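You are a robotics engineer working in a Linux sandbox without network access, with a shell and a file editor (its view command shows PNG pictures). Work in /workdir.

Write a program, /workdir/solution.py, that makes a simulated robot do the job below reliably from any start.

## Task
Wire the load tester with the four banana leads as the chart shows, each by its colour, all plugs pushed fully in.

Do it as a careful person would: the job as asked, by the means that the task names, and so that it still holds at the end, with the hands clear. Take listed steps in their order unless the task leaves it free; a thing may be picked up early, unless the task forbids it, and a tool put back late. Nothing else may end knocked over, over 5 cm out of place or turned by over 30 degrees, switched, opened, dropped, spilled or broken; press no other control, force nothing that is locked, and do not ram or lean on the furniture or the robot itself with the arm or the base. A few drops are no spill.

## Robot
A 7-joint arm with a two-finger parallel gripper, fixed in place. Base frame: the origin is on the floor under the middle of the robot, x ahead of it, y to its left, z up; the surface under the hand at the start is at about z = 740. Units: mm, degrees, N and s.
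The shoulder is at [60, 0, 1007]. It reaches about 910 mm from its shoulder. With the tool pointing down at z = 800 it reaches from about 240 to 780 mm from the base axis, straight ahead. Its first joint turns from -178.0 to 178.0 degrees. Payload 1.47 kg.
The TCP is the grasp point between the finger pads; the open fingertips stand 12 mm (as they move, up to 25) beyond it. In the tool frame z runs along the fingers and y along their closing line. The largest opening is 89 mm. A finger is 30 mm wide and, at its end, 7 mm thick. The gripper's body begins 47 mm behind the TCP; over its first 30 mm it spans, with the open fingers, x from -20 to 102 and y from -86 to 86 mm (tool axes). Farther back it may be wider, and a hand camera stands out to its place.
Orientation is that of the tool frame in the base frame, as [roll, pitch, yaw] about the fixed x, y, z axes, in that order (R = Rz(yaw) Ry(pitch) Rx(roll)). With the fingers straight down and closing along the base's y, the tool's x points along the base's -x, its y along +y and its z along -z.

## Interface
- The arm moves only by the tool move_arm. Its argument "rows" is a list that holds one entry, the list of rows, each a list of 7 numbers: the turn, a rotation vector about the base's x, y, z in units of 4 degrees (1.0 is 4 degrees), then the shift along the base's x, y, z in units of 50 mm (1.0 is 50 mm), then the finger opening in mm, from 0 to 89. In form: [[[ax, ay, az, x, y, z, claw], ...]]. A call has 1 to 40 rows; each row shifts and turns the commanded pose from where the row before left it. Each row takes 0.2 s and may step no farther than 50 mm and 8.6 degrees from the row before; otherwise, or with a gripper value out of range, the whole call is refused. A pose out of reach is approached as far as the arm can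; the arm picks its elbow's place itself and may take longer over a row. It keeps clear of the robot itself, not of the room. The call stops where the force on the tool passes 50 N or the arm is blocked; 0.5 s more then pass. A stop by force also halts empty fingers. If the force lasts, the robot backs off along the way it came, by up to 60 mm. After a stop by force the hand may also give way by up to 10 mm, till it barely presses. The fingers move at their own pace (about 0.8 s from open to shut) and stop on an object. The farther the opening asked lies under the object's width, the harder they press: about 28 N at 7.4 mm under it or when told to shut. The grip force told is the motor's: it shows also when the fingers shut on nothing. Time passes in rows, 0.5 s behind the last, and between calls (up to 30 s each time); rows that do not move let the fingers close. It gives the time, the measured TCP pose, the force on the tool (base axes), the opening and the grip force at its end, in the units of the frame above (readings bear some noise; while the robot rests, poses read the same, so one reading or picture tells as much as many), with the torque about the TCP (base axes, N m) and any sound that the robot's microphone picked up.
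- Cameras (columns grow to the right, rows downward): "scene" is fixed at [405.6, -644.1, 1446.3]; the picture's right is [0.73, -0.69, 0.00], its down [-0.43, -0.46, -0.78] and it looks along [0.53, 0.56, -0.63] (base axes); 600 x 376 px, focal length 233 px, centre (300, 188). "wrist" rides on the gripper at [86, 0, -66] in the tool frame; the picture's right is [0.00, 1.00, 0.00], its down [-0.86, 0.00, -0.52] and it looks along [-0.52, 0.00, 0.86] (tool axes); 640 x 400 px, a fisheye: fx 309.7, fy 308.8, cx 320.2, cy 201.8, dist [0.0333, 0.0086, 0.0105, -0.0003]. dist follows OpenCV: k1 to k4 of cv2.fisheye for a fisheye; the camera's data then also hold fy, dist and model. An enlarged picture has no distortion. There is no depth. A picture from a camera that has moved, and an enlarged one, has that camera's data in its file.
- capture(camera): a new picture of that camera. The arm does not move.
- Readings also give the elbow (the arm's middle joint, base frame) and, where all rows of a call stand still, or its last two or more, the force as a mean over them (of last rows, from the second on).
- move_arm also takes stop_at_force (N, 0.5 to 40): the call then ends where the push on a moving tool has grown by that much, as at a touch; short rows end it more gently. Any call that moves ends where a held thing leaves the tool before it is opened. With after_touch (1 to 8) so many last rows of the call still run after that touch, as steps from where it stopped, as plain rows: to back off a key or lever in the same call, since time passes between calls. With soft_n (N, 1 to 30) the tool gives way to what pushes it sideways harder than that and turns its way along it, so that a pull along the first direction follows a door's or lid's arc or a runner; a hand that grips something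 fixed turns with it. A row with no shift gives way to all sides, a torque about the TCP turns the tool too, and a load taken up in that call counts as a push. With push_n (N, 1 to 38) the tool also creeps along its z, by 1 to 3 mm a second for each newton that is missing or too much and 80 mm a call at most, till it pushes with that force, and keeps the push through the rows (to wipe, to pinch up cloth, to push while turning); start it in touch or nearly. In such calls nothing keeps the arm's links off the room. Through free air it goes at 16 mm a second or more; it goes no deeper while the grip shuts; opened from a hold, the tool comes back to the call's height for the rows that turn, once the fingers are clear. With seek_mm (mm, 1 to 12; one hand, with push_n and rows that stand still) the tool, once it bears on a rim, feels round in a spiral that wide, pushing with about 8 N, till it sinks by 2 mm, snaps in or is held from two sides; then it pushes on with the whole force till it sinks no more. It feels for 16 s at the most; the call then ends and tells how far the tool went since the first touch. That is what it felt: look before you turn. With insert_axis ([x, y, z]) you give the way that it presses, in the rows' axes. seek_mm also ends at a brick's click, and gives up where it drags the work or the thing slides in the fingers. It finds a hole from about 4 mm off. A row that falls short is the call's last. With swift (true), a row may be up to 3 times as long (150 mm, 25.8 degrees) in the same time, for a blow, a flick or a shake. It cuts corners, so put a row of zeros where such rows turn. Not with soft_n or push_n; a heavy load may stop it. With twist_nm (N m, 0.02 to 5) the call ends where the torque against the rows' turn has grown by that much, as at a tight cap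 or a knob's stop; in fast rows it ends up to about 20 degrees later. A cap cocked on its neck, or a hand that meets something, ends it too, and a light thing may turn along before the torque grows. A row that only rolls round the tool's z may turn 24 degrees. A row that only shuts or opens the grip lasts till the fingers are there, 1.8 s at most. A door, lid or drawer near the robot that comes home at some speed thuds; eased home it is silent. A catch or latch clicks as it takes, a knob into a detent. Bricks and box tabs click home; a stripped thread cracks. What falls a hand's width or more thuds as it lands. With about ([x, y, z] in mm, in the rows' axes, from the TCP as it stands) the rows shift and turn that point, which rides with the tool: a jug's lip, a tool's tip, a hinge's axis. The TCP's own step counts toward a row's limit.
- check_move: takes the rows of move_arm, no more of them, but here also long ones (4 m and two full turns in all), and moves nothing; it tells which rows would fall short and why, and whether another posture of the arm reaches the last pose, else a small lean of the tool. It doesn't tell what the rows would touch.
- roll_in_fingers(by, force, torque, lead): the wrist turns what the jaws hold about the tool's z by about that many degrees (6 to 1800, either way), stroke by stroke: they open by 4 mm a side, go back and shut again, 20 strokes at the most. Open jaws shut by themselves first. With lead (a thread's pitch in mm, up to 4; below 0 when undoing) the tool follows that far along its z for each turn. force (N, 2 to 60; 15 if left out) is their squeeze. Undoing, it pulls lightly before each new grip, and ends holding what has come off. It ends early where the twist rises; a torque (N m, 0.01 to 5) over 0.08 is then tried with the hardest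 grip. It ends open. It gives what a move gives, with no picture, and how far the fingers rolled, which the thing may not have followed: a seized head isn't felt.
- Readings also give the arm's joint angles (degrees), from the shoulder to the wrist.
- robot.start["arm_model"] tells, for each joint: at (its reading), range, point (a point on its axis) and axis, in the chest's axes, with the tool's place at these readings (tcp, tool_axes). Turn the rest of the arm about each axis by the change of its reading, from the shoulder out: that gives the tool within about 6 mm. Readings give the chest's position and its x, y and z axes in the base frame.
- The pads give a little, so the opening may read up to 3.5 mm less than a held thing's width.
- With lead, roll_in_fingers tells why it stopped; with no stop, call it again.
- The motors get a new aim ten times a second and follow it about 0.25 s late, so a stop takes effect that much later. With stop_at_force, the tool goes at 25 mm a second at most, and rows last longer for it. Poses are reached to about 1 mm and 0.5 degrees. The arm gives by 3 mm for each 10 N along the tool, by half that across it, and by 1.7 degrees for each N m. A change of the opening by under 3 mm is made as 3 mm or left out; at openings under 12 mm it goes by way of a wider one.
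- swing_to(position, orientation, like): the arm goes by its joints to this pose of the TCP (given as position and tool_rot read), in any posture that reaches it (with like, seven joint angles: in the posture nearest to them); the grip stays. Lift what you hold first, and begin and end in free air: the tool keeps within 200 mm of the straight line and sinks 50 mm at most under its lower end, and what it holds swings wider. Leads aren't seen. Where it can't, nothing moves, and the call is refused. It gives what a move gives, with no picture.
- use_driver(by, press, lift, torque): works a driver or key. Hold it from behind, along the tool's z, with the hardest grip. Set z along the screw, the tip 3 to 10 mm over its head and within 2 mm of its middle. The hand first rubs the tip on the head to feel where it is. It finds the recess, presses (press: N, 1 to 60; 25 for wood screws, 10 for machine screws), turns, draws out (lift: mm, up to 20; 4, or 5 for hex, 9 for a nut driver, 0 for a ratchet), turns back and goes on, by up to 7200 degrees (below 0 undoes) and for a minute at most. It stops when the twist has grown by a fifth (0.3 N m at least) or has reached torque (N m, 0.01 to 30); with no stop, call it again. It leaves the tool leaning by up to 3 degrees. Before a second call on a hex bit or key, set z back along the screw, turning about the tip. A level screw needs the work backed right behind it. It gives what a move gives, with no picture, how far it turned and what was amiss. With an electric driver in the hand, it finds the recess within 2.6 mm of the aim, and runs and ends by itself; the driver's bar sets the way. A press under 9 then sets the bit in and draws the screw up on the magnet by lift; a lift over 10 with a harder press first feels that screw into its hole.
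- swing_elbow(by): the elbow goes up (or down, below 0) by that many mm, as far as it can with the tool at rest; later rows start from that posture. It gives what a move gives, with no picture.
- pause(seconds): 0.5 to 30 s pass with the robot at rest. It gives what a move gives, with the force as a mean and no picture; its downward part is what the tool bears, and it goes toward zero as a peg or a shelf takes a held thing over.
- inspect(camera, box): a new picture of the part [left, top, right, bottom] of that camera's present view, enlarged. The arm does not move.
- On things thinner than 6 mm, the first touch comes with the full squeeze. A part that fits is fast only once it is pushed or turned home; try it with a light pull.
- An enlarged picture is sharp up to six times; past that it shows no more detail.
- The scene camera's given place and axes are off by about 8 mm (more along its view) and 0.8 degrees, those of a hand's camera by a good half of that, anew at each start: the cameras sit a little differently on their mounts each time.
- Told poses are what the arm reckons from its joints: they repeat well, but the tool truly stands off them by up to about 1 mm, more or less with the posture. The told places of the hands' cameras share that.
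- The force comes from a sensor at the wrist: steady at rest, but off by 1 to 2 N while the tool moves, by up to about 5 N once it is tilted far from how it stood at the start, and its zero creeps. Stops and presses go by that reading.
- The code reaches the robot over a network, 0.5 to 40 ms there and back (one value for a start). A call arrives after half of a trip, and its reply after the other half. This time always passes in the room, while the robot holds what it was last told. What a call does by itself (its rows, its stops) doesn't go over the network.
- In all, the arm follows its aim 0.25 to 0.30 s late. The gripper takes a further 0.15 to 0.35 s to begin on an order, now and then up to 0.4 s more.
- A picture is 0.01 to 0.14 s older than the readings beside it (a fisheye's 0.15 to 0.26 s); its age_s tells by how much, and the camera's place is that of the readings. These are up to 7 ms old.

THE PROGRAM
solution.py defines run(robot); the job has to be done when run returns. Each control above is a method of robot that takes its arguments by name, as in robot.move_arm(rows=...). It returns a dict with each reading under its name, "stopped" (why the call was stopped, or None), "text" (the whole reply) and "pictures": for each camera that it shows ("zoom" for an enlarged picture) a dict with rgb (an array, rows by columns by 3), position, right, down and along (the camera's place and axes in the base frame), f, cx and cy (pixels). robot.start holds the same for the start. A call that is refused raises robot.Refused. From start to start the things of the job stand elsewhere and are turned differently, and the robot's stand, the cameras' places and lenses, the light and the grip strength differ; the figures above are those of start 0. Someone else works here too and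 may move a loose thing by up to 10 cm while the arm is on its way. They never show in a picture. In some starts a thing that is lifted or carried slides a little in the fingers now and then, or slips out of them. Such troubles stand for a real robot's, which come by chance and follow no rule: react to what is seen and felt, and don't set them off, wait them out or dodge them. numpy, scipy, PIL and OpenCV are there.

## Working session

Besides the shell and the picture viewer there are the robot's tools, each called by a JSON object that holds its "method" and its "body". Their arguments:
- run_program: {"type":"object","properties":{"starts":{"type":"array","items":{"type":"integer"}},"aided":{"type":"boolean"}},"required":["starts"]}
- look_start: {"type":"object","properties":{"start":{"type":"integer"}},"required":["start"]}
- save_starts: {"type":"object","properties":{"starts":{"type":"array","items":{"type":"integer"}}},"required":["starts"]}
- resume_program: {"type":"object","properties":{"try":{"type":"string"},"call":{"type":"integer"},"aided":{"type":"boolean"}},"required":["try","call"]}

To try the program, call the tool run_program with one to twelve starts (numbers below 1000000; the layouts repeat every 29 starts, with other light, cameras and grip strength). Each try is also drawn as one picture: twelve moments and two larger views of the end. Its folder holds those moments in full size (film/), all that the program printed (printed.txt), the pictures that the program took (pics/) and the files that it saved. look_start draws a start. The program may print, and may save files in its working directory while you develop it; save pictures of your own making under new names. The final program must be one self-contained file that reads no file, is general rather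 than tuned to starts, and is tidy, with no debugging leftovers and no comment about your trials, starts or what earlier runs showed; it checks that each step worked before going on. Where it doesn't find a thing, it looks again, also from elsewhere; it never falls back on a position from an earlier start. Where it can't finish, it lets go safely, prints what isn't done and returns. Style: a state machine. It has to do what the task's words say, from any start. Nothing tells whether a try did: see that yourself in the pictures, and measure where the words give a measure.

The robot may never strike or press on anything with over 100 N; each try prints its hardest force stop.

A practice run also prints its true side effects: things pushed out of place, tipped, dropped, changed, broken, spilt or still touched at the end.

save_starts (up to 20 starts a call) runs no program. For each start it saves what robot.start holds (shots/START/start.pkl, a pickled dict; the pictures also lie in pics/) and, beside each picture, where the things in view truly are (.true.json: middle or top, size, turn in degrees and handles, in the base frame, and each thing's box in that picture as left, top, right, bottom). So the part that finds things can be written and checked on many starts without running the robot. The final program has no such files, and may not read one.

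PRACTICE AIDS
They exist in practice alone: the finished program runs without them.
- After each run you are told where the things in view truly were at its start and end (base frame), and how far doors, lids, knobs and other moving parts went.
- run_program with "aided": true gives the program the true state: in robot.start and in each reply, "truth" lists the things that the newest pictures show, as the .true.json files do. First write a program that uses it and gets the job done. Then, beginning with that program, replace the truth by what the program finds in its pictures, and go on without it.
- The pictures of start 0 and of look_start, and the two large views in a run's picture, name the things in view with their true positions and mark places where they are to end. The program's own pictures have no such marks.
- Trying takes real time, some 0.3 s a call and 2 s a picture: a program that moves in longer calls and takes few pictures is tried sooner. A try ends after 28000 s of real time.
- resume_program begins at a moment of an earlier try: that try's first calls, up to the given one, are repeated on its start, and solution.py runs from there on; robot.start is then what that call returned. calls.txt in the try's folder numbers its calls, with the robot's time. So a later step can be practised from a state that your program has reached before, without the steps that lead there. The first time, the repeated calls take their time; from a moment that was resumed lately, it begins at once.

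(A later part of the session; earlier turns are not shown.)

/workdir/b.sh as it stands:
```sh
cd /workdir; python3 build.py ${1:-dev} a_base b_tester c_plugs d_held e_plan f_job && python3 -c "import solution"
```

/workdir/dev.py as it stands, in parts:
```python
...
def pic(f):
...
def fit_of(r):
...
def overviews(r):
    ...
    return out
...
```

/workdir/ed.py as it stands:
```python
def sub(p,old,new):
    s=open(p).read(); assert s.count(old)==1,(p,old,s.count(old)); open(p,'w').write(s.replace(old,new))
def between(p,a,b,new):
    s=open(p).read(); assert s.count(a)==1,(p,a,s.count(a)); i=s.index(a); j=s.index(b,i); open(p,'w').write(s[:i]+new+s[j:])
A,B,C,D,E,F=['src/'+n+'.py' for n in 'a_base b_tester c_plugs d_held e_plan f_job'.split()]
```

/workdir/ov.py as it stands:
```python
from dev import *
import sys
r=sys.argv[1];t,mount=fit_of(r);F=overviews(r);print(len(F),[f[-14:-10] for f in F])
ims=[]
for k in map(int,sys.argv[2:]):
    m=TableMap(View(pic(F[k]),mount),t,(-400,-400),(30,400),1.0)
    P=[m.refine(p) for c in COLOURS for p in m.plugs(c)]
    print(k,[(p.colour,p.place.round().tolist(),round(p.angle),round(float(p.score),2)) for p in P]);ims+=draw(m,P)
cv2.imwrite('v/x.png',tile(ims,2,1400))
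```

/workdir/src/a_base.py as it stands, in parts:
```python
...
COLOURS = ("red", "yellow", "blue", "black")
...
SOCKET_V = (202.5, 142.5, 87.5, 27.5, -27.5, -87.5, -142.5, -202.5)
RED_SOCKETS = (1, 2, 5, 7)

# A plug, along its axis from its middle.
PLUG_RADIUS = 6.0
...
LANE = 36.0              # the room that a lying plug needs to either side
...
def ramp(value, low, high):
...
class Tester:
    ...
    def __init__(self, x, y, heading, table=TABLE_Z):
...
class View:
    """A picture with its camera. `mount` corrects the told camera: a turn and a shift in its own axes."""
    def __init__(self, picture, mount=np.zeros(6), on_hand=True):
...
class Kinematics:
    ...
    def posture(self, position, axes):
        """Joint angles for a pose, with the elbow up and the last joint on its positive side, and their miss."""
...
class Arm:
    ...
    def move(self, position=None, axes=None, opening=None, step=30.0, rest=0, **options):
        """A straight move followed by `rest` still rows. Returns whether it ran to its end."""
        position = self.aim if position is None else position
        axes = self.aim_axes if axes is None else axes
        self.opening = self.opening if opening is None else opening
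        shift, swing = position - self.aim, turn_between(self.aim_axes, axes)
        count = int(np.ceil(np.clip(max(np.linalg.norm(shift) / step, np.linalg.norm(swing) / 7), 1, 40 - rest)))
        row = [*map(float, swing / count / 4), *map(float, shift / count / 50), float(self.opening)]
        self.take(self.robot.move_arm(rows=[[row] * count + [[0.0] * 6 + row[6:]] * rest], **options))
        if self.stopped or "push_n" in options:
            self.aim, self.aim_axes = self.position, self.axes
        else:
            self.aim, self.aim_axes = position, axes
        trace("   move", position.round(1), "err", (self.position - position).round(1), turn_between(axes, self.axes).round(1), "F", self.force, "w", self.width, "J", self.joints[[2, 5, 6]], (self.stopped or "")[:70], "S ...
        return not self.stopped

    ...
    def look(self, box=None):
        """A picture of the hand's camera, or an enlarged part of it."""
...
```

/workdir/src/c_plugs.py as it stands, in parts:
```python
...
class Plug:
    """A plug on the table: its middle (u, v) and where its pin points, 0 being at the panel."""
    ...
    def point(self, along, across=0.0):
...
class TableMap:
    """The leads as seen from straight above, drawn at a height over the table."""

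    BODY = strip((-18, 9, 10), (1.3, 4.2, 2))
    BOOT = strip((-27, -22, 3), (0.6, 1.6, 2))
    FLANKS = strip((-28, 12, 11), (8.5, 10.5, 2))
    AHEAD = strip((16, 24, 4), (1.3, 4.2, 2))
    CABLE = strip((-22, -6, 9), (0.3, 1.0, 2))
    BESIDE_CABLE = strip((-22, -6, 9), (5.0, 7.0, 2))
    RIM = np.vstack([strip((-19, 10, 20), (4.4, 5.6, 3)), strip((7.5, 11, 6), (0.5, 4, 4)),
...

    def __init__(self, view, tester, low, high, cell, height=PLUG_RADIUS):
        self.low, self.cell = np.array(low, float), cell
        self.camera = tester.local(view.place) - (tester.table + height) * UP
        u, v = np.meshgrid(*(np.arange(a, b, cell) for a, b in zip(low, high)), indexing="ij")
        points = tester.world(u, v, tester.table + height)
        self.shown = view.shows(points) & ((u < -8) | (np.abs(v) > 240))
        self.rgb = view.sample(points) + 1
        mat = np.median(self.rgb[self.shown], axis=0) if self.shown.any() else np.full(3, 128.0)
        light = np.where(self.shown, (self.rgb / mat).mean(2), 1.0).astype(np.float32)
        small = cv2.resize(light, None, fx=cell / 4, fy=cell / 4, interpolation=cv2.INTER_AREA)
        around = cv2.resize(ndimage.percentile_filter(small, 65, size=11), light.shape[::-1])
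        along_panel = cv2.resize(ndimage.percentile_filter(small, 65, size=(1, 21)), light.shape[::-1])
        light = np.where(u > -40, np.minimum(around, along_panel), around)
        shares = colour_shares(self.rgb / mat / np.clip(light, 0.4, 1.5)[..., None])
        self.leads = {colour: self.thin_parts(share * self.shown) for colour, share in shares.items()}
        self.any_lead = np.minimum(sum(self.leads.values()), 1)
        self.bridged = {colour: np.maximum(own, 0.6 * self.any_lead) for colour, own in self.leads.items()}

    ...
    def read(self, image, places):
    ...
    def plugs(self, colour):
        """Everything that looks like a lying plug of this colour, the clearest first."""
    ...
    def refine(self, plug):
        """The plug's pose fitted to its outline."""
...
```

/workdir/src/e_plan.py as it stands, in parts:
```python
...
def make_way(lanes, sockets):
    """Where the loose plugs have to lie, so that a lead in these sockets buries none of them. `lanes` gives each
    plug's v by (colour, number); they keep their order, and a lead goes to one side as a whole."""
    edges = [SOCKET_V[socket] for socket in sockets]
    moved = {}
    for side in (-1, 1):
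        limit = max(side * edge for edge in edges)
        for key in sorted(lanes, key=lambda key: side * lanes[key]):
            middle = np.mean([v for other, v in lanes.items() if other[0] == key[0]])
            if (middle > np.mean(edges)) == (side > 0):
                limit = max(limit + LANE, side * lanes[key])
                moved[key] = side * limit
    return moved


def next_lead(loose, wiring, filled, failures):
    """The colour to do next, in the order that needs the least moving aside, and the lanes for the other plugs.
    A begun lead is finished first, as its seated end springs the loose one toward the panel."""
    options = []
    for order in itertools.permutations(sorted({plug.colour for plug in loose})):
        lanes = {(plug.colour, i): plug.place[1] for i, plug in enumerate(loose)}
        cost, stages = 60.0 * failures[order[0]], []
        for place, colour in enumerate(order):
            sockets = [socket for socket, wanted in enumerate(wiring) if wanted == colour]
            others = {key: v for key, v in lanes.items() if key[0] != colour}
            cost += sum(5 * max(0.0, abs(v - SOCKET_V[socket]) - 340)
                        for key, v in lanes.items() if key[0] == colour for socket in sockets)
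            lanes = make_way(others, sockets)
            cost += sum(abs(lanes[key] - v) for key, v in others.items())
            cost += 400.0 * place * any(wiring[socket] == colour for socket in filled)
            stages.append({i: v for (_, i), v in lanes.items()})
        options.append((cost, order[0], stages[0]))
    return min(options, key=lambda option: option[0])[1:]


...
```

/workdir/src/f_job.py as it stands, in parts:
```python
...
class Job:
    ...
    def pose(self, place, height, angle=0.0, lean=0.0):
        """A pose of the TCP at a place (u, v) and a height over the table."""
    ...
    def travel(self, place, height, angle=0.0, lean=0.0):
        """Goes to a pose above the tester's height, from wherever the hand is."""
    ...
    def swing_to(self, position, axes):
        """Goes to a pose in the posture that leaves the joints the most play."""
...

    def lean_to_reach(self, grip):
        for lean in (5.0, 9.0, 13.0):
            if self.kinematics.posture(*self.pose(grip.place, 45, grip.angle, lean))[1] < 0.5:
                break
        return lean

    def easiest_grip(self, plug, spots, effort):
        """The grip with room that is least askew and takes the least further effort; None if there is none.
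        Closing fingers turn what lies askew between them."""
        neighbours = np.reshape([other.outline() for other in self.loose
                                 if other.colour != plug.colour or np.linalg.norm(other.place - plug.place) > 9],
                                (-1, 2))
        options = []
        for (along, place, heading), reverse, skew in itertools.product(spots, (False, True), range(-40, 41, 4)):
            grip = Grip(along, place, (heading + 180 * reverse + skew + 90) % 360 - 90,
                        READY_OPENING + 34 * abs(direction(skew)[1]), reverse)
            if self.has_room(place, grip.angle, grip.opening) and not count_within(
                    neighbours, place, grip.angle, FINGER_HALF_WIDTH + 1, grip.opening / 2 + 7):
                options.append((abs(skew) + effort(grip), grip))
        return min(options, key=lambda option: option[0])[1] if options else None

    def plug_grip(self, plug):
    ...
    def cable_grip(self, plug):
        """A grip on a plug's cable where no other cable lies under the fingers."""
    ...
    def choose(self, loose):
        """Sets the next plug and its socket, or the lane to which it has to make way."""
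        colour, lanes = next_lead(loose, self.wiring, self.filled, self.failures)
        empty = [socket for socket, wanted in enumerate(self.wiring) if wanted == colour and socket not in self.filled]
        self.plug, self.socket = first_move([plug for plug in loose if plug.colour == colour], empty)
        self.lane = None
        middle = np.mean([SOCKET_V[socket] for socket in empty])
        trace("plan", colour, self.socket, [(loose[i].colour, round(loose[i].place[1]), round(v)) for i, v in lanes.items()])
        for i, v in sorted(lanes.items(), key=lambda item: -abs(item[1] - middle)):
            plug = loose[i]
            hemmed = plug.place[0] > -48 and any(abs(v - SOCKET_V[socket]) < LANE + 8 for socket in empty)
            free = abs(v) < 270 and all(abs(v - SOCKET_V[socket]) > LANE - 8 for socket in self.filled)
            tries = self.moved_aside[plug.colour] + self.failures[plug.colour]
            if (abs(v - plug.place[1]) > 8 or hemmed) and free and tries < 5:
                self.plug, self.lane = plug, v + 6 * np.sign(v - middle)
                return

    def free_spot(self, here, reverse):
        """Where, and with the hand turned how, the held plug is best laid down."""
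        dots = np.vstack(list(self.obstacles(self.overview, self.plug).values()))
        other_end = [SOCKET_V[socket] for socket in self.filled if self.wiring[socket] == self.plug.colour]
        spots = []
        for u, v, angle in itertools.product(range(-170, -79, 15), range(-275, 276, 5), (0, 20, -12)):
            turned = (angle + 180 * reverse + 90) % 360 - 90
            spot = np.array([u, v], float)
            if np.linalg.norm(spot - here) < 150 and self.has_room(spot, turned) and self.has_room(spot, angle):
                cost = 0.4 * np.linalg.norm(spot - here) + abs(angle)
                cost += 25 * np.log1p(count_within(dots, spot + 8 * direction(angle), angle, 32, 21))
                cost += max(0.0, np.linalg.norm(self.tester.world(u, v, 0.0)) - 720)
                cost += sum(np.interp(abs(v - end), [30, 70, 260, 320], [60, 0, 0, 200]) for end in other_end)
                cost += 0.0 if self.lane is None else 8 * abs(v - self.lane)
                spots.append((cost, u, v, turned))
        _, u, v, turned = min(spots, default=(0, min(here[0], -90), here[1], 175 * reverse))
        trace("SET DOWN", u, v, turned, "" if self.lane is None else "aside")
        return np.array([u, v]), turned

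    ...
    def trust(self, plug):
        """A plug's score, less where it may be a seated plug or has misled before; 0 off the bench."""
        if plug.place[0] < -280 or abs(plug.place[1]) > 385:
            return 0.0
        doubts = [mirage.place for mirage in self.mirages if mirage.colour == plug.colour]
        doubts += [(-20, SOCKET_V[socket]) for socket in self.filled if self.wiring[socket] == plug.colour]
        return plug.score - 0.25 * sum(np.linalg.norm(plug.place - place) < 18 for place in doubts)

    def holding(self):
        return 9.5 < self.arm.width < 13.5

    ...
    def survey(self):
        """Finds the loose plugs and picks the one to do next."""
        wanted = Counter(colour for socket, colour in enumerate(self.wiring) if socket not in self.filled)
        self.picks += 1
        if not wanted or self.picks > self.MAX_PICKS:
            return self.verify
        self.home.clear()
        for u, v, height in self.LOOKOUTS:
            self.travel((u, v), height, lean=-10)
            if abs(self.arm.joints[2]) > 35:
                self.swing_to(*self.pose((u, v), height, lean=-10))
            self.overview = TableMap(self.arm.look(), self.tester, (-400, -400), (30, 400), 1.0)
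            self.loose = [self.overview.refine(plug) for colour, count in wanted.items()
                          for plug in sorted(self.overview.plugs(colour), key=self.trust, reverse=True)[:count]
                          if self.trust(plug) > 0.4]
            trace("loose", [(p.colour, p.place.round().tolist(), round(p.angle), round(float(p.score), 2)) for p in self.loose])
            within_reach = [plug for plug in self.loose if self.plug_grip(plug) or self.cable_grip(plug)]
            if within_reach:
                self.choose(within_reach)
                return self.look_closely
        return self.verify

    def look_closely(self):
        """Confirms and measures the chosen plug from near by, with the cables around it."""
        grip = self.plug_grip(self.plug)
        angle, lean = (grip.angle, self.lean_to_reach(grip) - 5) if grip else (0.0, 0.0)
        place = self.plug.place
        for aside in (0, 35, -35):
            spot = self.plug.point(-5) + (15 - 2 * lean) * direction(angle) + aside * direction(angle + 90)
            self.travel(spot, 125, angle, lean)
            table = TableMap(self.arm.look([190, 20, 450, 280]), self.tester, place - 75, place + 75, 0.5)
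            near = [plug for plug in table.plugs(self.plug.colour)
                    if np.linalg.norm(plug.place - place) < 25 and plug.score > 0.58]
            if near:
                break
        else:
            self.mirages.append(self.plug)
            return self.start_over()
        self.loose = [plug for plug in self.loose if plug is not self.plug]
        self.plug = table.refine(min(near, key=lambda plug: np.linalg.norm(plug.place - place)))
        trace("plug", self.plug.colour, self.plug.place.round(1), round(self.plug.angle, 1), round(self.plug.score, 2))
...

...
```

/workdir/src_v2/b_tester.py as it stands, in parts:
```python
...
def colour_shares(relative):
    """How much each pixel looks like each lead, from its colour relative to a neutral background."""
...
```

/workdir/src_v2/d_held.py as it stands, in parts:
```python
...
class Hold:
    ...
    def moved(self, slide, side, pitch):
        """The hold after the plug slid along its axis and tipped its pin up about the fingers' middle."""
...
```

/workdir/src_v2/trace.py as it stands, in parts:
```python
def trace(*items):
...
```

View /workdir/v/x.png

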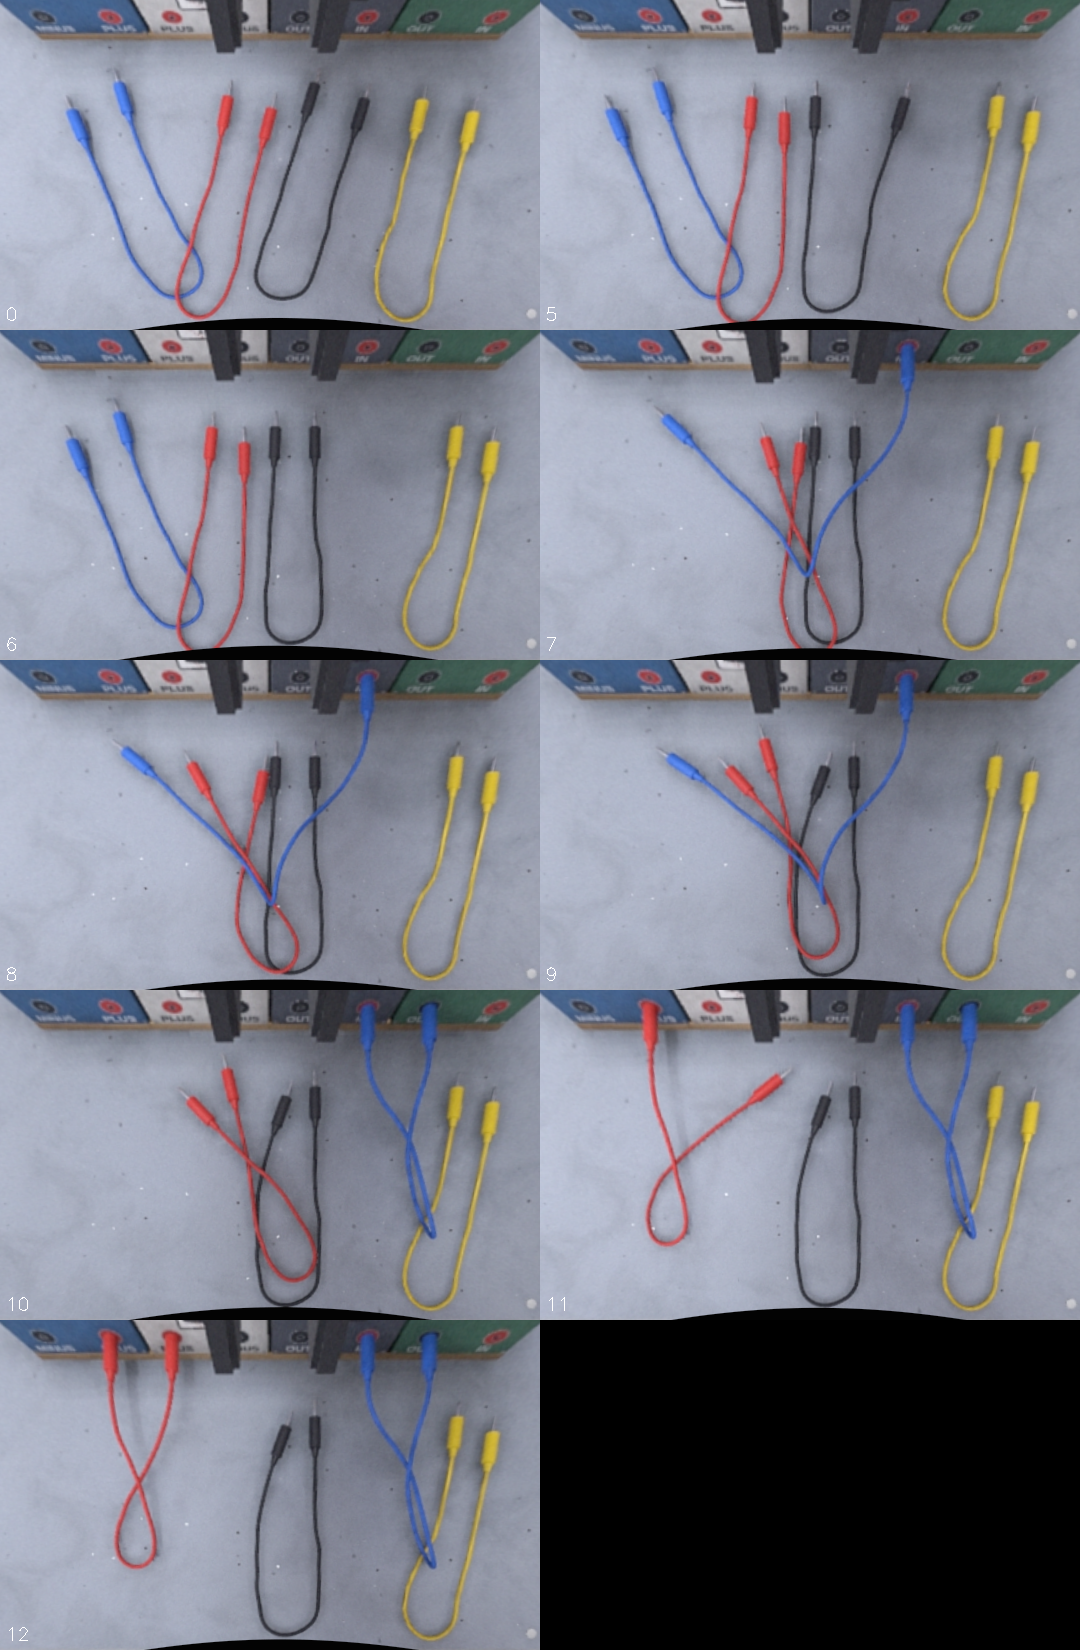

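```bash
cd /workdir && grep -E "^(loose|plan)" runs/020_start16/log.txt | tail -10 | cut -c1-200; grep -B2 -A3 RESYNC runs/020_start16/log.txt | cut -c1-170; python3 ov.py runs/020_start16 8 9
```

```text
loose [('black', [-72.0, -8.0], 17, 0.74), ('black', [-70.0, -42.0], 16, 0.59), ('red', [-77.0, 15.0], -23, 1.0), ('yellow', [-84.0, -201.0], 25, 1.0), ('yellow', [-63.0, -248.0], 24, 0.98)]
plan red 2 [('black', -8, -8), ('black', -42, -44), ('yellow', -201, -201), ('yellow', -248, -248)]
loose [('black', [-72.0, -9.0], 17, 0.86), ('yellow', [-84.0, -201.0], 24, 0.99), ('yellow', [-63.0, -247.0], 27, 0.98)]
plan black 4 [('yellow', -201, -201), ('yellow', -247, -247)]
loose [('yellow', [-84.0, -201.0], 24, 1.0), ('yellow', [-64.0, -247.0], 26, 0.99)]
plan yellow 7 []
loose [('yellow', [-49.0, -254.0], 9, 0.99)]
plan yellow 3 []
loose [('black', [-49.0, -46.0], 26, 0.59)]
plan black 0 []
== look_closely
   move [806.4  79.5 864.8] err [-50.7  24.8  27.9] [-1.7  1.4 -1.9] F [ 0.6 -0.1  0.3] w 19.9 J [-17.8  91.7 133.9]  
RESYNC
   move [806.4  79.5 864.8] err [-49.5  23.6  26.4] [-1.6  1.2 -1.9] F [ 0.7 -0.1  0.5] w 19.9 J [-17.6  91.2 133.8]  
RESYNC
plug yellow [ -46.1 -253.8] 10.2 1.0
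== grasp
grasp at -11.5 angle 10  lean 5.0 opening 20 hits 0
12 ['/019', '/041', '/064', '/086', '/109', '/160', '/208', '/253', '/304', '/351', '/396', '/441']
8 [('yellow', [-84.0, -201.0], 24, 0.99), ('yellow', [-63.0, -247.0], 27, 0.98), ('yellow', [-164.0, -295.0], 13, 0.79), ('yellow', [-187.0, -298.0], 29, 0.61), ('black', [-72.0, -9.0], 17, 0.86)]
9 [('yellow', [-84.0, -201.0], 24, 1.0), ('yellow', [-64.0, -247.0], 26, 0.99), ('yellow', [-164.0, -294.0], 12, 0.78), ('yellow', [-189.0, -298.0], 29, 0.6)]
```

View /workdir/v/x.png

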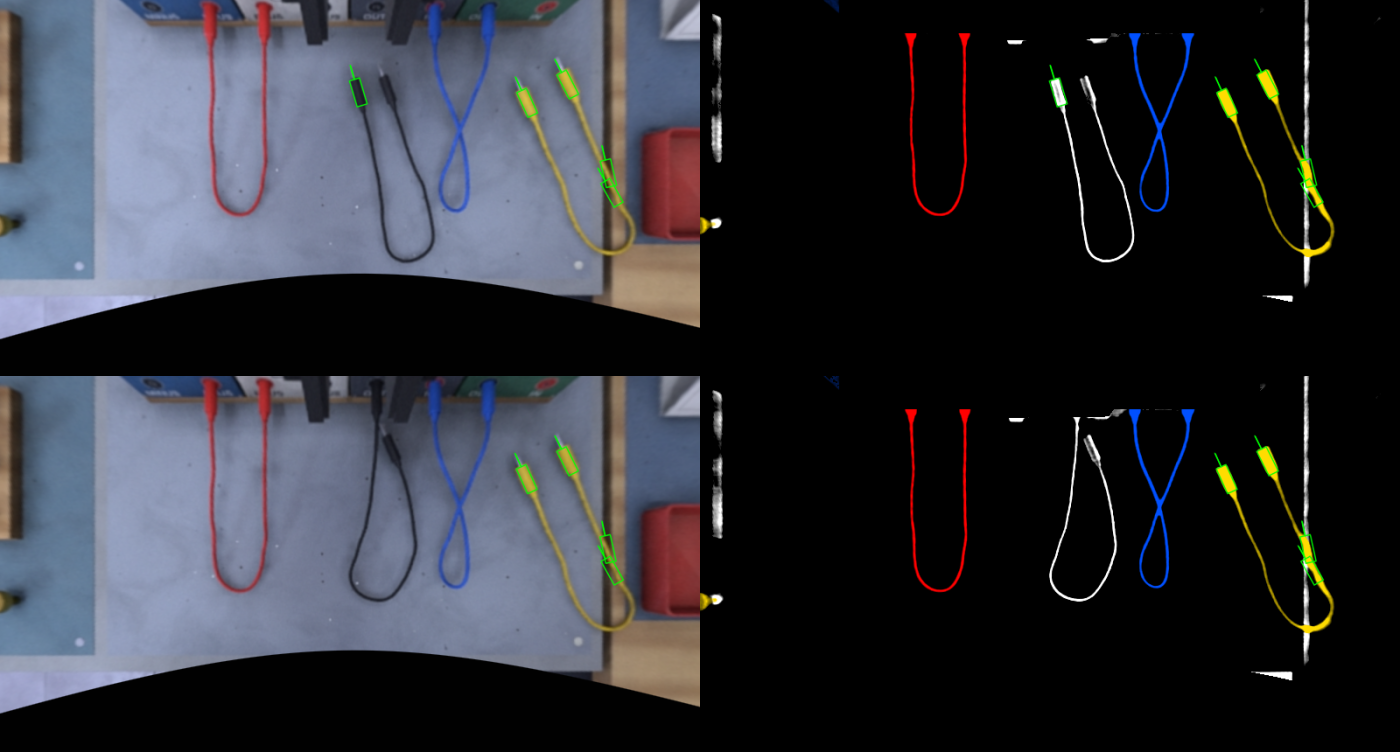

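```bash
cd /workdir && sed -n '/^def colour_shares/,/^$/p' src/b_tester.py; cat t12.py; python3 - <<'E'
from dev import *
r='runs/020_start16';t,mount=fit_of(r);F=overviews(r)
m=TableMap(View(pic(F[8]),mount),t,(-400,-400),(30,400),1.0)
np.set_printoptions(linewidth=200)
for p in (Plug('black',np.array([-70.,-42.]),16,1),Plug('black',np.array([-72.,-9.]),17,1)):
  for al in (-10,0,-60):
    q=np.array([p.point(al,a) for a in range(-14,15,2)])
    g=m.read(m.rgb.mean(2),q);print((g/np.median(g[[0,1,-1,-2]])).round(2), m.read(m.leads['black'],q).round(1)[4:11])
E
```

```text
def colour_shares(relative):
    """How much each pixel looks like each lead, from its colour relative to a neutral background."""
    level = np.log(relative + 0.04)
    red, green, blue = np.moveaxis(level, -1, 0)
    shares = {"red": ramp(red - green, 0.45, 0.85),
              "yellow": ramp(green - blue, 0.5, 0.85) * ramp(red - green, 0.6, 0.4),
              "blue": ramp(blue - red, 0.5, 0.85) * ramp(blue - green, 0.2, 0.4)}
    shares["black"] = ramp(relative.max(-1), 0.58, 0.42) * (1 - np.maximum.reduce(list(shares.values())))
    return shares

from dev import *
import sys,solution;solution.trace=lambda *a:None
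for r in sys.argv[1:]:
    t,mount=fit_of(r);F=overviews(r)[:9];print(r)
    for f in F:
        m=TableMap(View(pic(f),mount),t,(-400,-400),(30,400),1.0)
        P=[p for c in COLOURS for p in m.plugs(c)]
        print('  ',len(P),' '.join('%s(%.0f,%.0f)%.2f'%(p.colour[:3],*p.place,p.score) for p in P if p.score<.9))
[0.99 0.95 0.92 0.77 0.46 0.39 0.52 0.57 0.52 0.6  0.86 0.95 0.99 1.01 1.04] [0.7 1.  0.4 0.1 0.2 0.  0. ]
[1.01 0.99 1.   0.93 0.64 0.38 0.47 0.57 0.51 0.52 0.79 0.95 0.96 0.99 1.02] [0.2 1.  0.8 0.2 0.5 0.4 0. ]
[0.96 0.91 0.88 0.87 0.72 0.42 0.5  0.83 0.92 0.94 0.99 1.04 1.05 1.05 1.04] [0.  0.8 0.4 0.  0.  0.  0. ]
[0.91 0.89 0.87 0.84 0.72 0.4  0.34 0.45 0.49 0.43 0.64 0.94 1.04 1.09 1.15] [0.  0.9 1.  0.9 0.8 1.  0.1]
[0.9  0.88 0.86 0.83 0.7  0.4  0.35 0.46 0.47 0.43 0.69 1.   1.06 1.1  1.17] [0.  0.9 1.  0.8 0.8 1.  0.1]
[1.02 1.   0.97 0.95 0.92 0.87 0.83 0.66 0.36 0.49 0.8  0.91 0.92 0.97 1.  ] [0.  0.  0.  0.  1.  0.6 0. ]
```

```bash
cd /workdir && grep -h "^plug black" runs/01[3-9]*/log.txt runs/020*/log.txt | awk '{print $NF}' | sort -n | head -12 | tr '\n' ' '; cat > t15.py <<'E'
from dev import *
import sys,solution;solution.trace=lambda *a:None
from multiprocessing import Pool
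old=solution.colour_shares
def job(a):
    r,hi,lo=a
    def cs(rel):
        s=old(rel);s['black']=ramp(rel.max(-1),hi,lo)*(1-np.maximum.reduce([s[c] for c in COLOURS[:3]]));return s
    solution.colour_shares=cs
    t,mount=fit_of(r);out=[]
    for f in overviews(r)[:9:2]:
        m=TableMap(View(pic(f),mount),t,(-400,-400),(30,400),1.0)
        P=[p for p in m.plugs('black') if p.place[0]>-280 and abs(p.place[1])<385]
        out.append('/'.join('%d%s'%(100*p.score,'e' if abs(p.place[1])>250 else 's' if p.place[0]>-30 else '') for p in P[:4]))
    return ' '.join(out)
R=sorted(glob.glob('runs/014*')+glob.glob('runs/016*')+glob.glob('runs/017*')+glob.glob('runs/020*'))
with Pool(4) as p:
    A=p.map(job,[(r,.58,.42) for r in R]);B=p.map(job,[(r,.70,.52) for r in R])
for r,a,b in zip(R,A,B): print(r[5:].ljust(12),a.ljust(48),b)
E
python3 t15.py
```

```text
0.64 0.75 0.77 0.78 0.8 0.83 0.84 0.84 0.84 0.84 0.84 0.85 014_start2   95/93/65e/52e 96/61e/54e/53e 96/56e/51e 90/55e/54e/53e 97/57e/53e/52e 99/99/81e/77e 100/92e/76e/65e 99/87e/76e/76e 98/88e/74e/65e 99/86e/83e/71e
014_start4   89/82/61e 94/55e 94/54e 91/53e                   99/99/91e/74e 95/94e/83e/70e 95/92e/78e/70e 94e/94/76e/69e
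014_start7   98/97 88 91 86 91                                100/99/96e/88e 94e/93/87e/73e 92/88e/84e/76e 95e/90/83e/72e 94e/89/88e/79e
016_start2   95/94/54e/52e 98/54e/54e/52e 61e/53e 60e/54e/53e/53e 99/99/90e/79e 99/86e/86e/77e 87e/84e/81e/65e 86e/85e/83e/68e
016_start5   89/88 70s 68s 72s 72s                            98/98/92e/69e 88e/86s/62e/53e 87e/82s/80e/60e 89e/84s/72e/61e 91e/89s/66e/65e
016_start8   94/85 93/93/56e 91 90                            99/99/93e/74e 99/99/96e/81e 99/87e/68e/64e 98/98e/88e/68e
017_start10  69 79/63/54e 58/55 73/60 78/61                   95e/87e/78e/60 95e/91e/84/83 95e/91e/83/77e 96e/86/86e/85 96e/88/87e/87
017_start17  88/73 90   54e                                   98/97/88e/86e 98/95e/81e/65e 93e/87e/69e/66e 84e/84e/72e/68e 95e/87e/72e/63e
017_start5   91/91 92 81s 77s 87                              98/98/93e/76e 99/91e/69e/62e 87s/87e/75e/59e 94e/84s/82e/61e 97/92e/81e/65e
017_start9   96/96 89 70/51e 70/55e                           99/99/86e/80e 99/95e/78e/71e 98/94e/85e/66e 90e/85/83e/77e
020_start16  89/88/67e 76 69/62 60/54 85                      99/99/98e/92e 98e/98/85e/79 99/98e/97/84e 97e/96/90/90e 99/92/86e/84e
020_start3   98/96 98/97/64e 98/91 93/89 91/88                99/99/96e/80e 100/99/96e/83e 99/98/97e/87e 99/98/97e/85e 99/98/96e/85e
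020_start5   93/90 93/92 89/78 90/75 91/82                    99/98/91e/71e 99/99/93e/63e 99/97/90e/73e 99/98/91e/85e 99/99/91e/63e
020_start6   89/89 90/81 90/90 86/85 86/63                    98/98/93e/80e 99/96/92e/78e 99/97/94e/76e 98/97/90e/79e 98/98/94e/82e
```

```bash
cd /workdir && cat > e4.py <<'E'
from ed import *
sub(B,'def colour_shares(relative):','def colour_shares(relative, dark=0.5):')
sub(B,'ramp(relative.max(-1), 0.58, 0.42)','ramp(relative.max(-1) - dark, 0.08, -0.08)')
sub(C,'def __init__(self, view, tester, low, high, cell, height=PLUG_RADIUS):','def __init__(self, view, tester, low, high, cell, height=PLUG_RADIUS, dark=0.5):')
sub(C,'''        shares = colour_shares(self.rgb / mat / np.clip(light, 0.4, 1.5)[..., None])
''','''        shares = colour_shares(self.rgb / mat / np.clip(light, 0.4, 1.5)[..., None],
                               np.where(np.abs(v) < MAT_HALF_WIDTH, dark, 0.5))
''')
sub(C,'''    """The leads as seen from straight above, drawn at a height over the table."""''',
'''    """The leads as seen from straight above, drawn at a height over the table. On the mat, whatever has less than
    the share `dark` of its brightness counts as black."""''')
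sub(A,'RED_SOCKETS = (1, 2, 5, 7)\n','RED_SOCKETS = (1, 2, 5, 7)\nMAT_HALF_WIDTH = 275.0   # without its rim\n')
sub(F,'range(-275, 276, 5)','np.arange(-MAT_HALF_WIDTH, MAT_HALF_WIDTH, 5)') if 0 else None
sub(F,'free = abs(v) < 270 and','free = abs(v) < MAT_HALF_WIDTH and')
sub(F,'''        return plug.score - 0.25 * sum(np.linalg.norm(plug.place - place) < 18 for place in doubts)''',
'''        return (plug.score - 0.15 * (abs(plug.place[1]) > MAT_HALF_WIDTH)
                - 0.25 * sum(np.linalg.norm(plug.place - place) < 18 for place in doubts))''')
sub(F,'''less where it may be a seated plug or has misled before; 0 off the bench."""''','''less off the mat, where it may be a seated plug or has misled before; 0 off the bench."""''')
between(F,'        self.home.clear()\n        for u, v, height in self.LOOKOUTS','    def look_closely','''        self.home.clear()
        seen, maps = [], []
        for u, v, height in self.LOOKOUTS:
            self.travel((u, v), height, lean=-10)
            if abs(self.arm.joints[2]) > 35:
                self.swing_to(*self.pose((u, v), height, lean=-10))
            maps.append(TableMap(self.arm.look(), self.tester, (-400, -400), (30, 400), 1.0, dark=0.6))
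            seen += [maps[-1].refine(plug) for colour in wanted for plug in maps[-1].plugs(colour)]
            self.loose = self.likeliest(seen, wanted)
            if sum(self.trust(plug) > 0.7 for plug in self.loose) == sum(wanted.values()):
                break
        self.overview = maps[0]
        trace("loose", [(p.colour, p.place.round().tolist(), round(p.angle), round(float(p.score), 2)) for p in self.loose])
        within_reach = [plug for plug in self.loose if self.plug_grip(plug) or self.cable_grip(plug)]
        if not within_reach:
            return self.verify
        self.choose(within_reach)
        return self.look_closely

''')
sub(F,'''    def holding(self):''','''    def likeliest(self, seen, wanted):
        """The most trusted of the plugs seen, each once, and of each colour no more than are wanted."""
        kept = []
        for plug in sorted(seen, key=self.trust, reverse=True):
            alike = [other for other in kept if other.colour == plug.colour]
            distinct = all(np.linalg.norm(plug.point(-4.5) - other.point(-4.5)) > 11 for other in alike)
            if distinct and len(alike) < wanted[plug.colour] and self.trust(plug) > 0.4:
                kept.append(plug)
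        return kept

    def holding(self):''')
between(F,'    def lean_to_reach(self','    def easiest_grip(','''    def lean_to_reach(self, place, height, angle, leans=(5.0, 9.0, 13.0)):
        """The least of the leans at which the arm reaches a pose."""
        return next((lean for lean in leans
                     if self.kinematics.posture(*self.pose(place, height, angle, lean))[1] < 0.5), leans[-1])

''')
s=open(F).read()
s=s.replace('''        angle, lean = (grip.angle, self.lean_to_reach(grip) - 5) if grip else (0.0, 0.0)
''','''        angle = grip.angle if grip else 0.0
        lean = self.lean_to_reach(self.plug.point(10), 125, angle, (0.0, 4.0, 8.0, 14.0))
''').replace('self.lean_to_reach(grip)','self.lean_to_reach(grip.place, 45, grip.angle)')
open(F,'w').write(s)
sub(A,'''        if self.stopped or "push_n" in options:
''','''        if np.linalg.norm(self.position - position) > 12 and not (self.stopped or "push_n" in options):
            self.stopped = "fell short"
        if self.stopped or "push_n" in options:
''')
between(E,'    for side in (-1, 1):\n        limit','def next_lead','''    for side in (-1, 1):
        limit = max(side * edge for edge in edges) + LANE
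        for key in sorted(lanes, key=lambda key: side * lanes[key]):
            middle = np.mean([v for other, v in lanes.items() if other[0] == key[0]])
            if (middle > np.mean(edges)) == (side > 0) and side * lanes[key] < limit - 8:
                moved[key] = side * limit
                limit += LANE
    return moved


''')
sub(E,'    moved = {}\n','    moved = dict(lanes)\n')
sub(F,'if (abs(v - plug.place[1]) > 8 or hemmed) and free','if (v != plug.place[1] or hemmed) and free')
E
python3 e4.py && sh b.sh && python3 lint.py && python3 t14.py | cut -c1-120 | head -8
```

```text
long lines: []
0 [bla-64>-51][yel-137>-178][yel-189>-214] blu224>5 blu173>6 red94>1 red43>2 bla-13>0 bla-51>4 yel-178>3 yel-214>7
1 [bla-51>-15][bla-102>-51] blu214>5 blu166>6 red67>1 red18>2 bla-15>0 bla-51>4 yel-180>3 yel-232>7
2  blu198>5 blu153>6 red127>1 red75>2 bla0>0 bla-51>4 yel-195>7 yel-246>3
3 [red8>20][bla-34>-15][bla-84>-51][yel-142>-178][yel-193>-214] blu200>5 blu155>6 red51>1 red20>2 bla-15>0 bla-51>4 yel-
4 [bla-49>-15][bla-101>-51] blu228>5 blu188>6 red64>1 red19>2 bla-15>0 bla-51>4 yel-171>3 yel-222>7
5 [bla-72>-15][bla-124>-51][yel-164>-178] blu185>5 blu130>6 red72>1 red24>2 bla-15>0 bla-51>4 yel-178>3 yel-215>7
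6 [yel-104>-178][yel-148>-214] blu227>5 blu175>6 red96>1 red45>2 bla3>0 bla-48>4 yel-178>3 yel-214>7
7 [bla-33>-15][bla-85>-51][yel-151>-178][yel-200>-214] blu204>5 blu154>6 red90>1 red37>2 bla-15>0 bla-51>4 yel-178>3 yel
```

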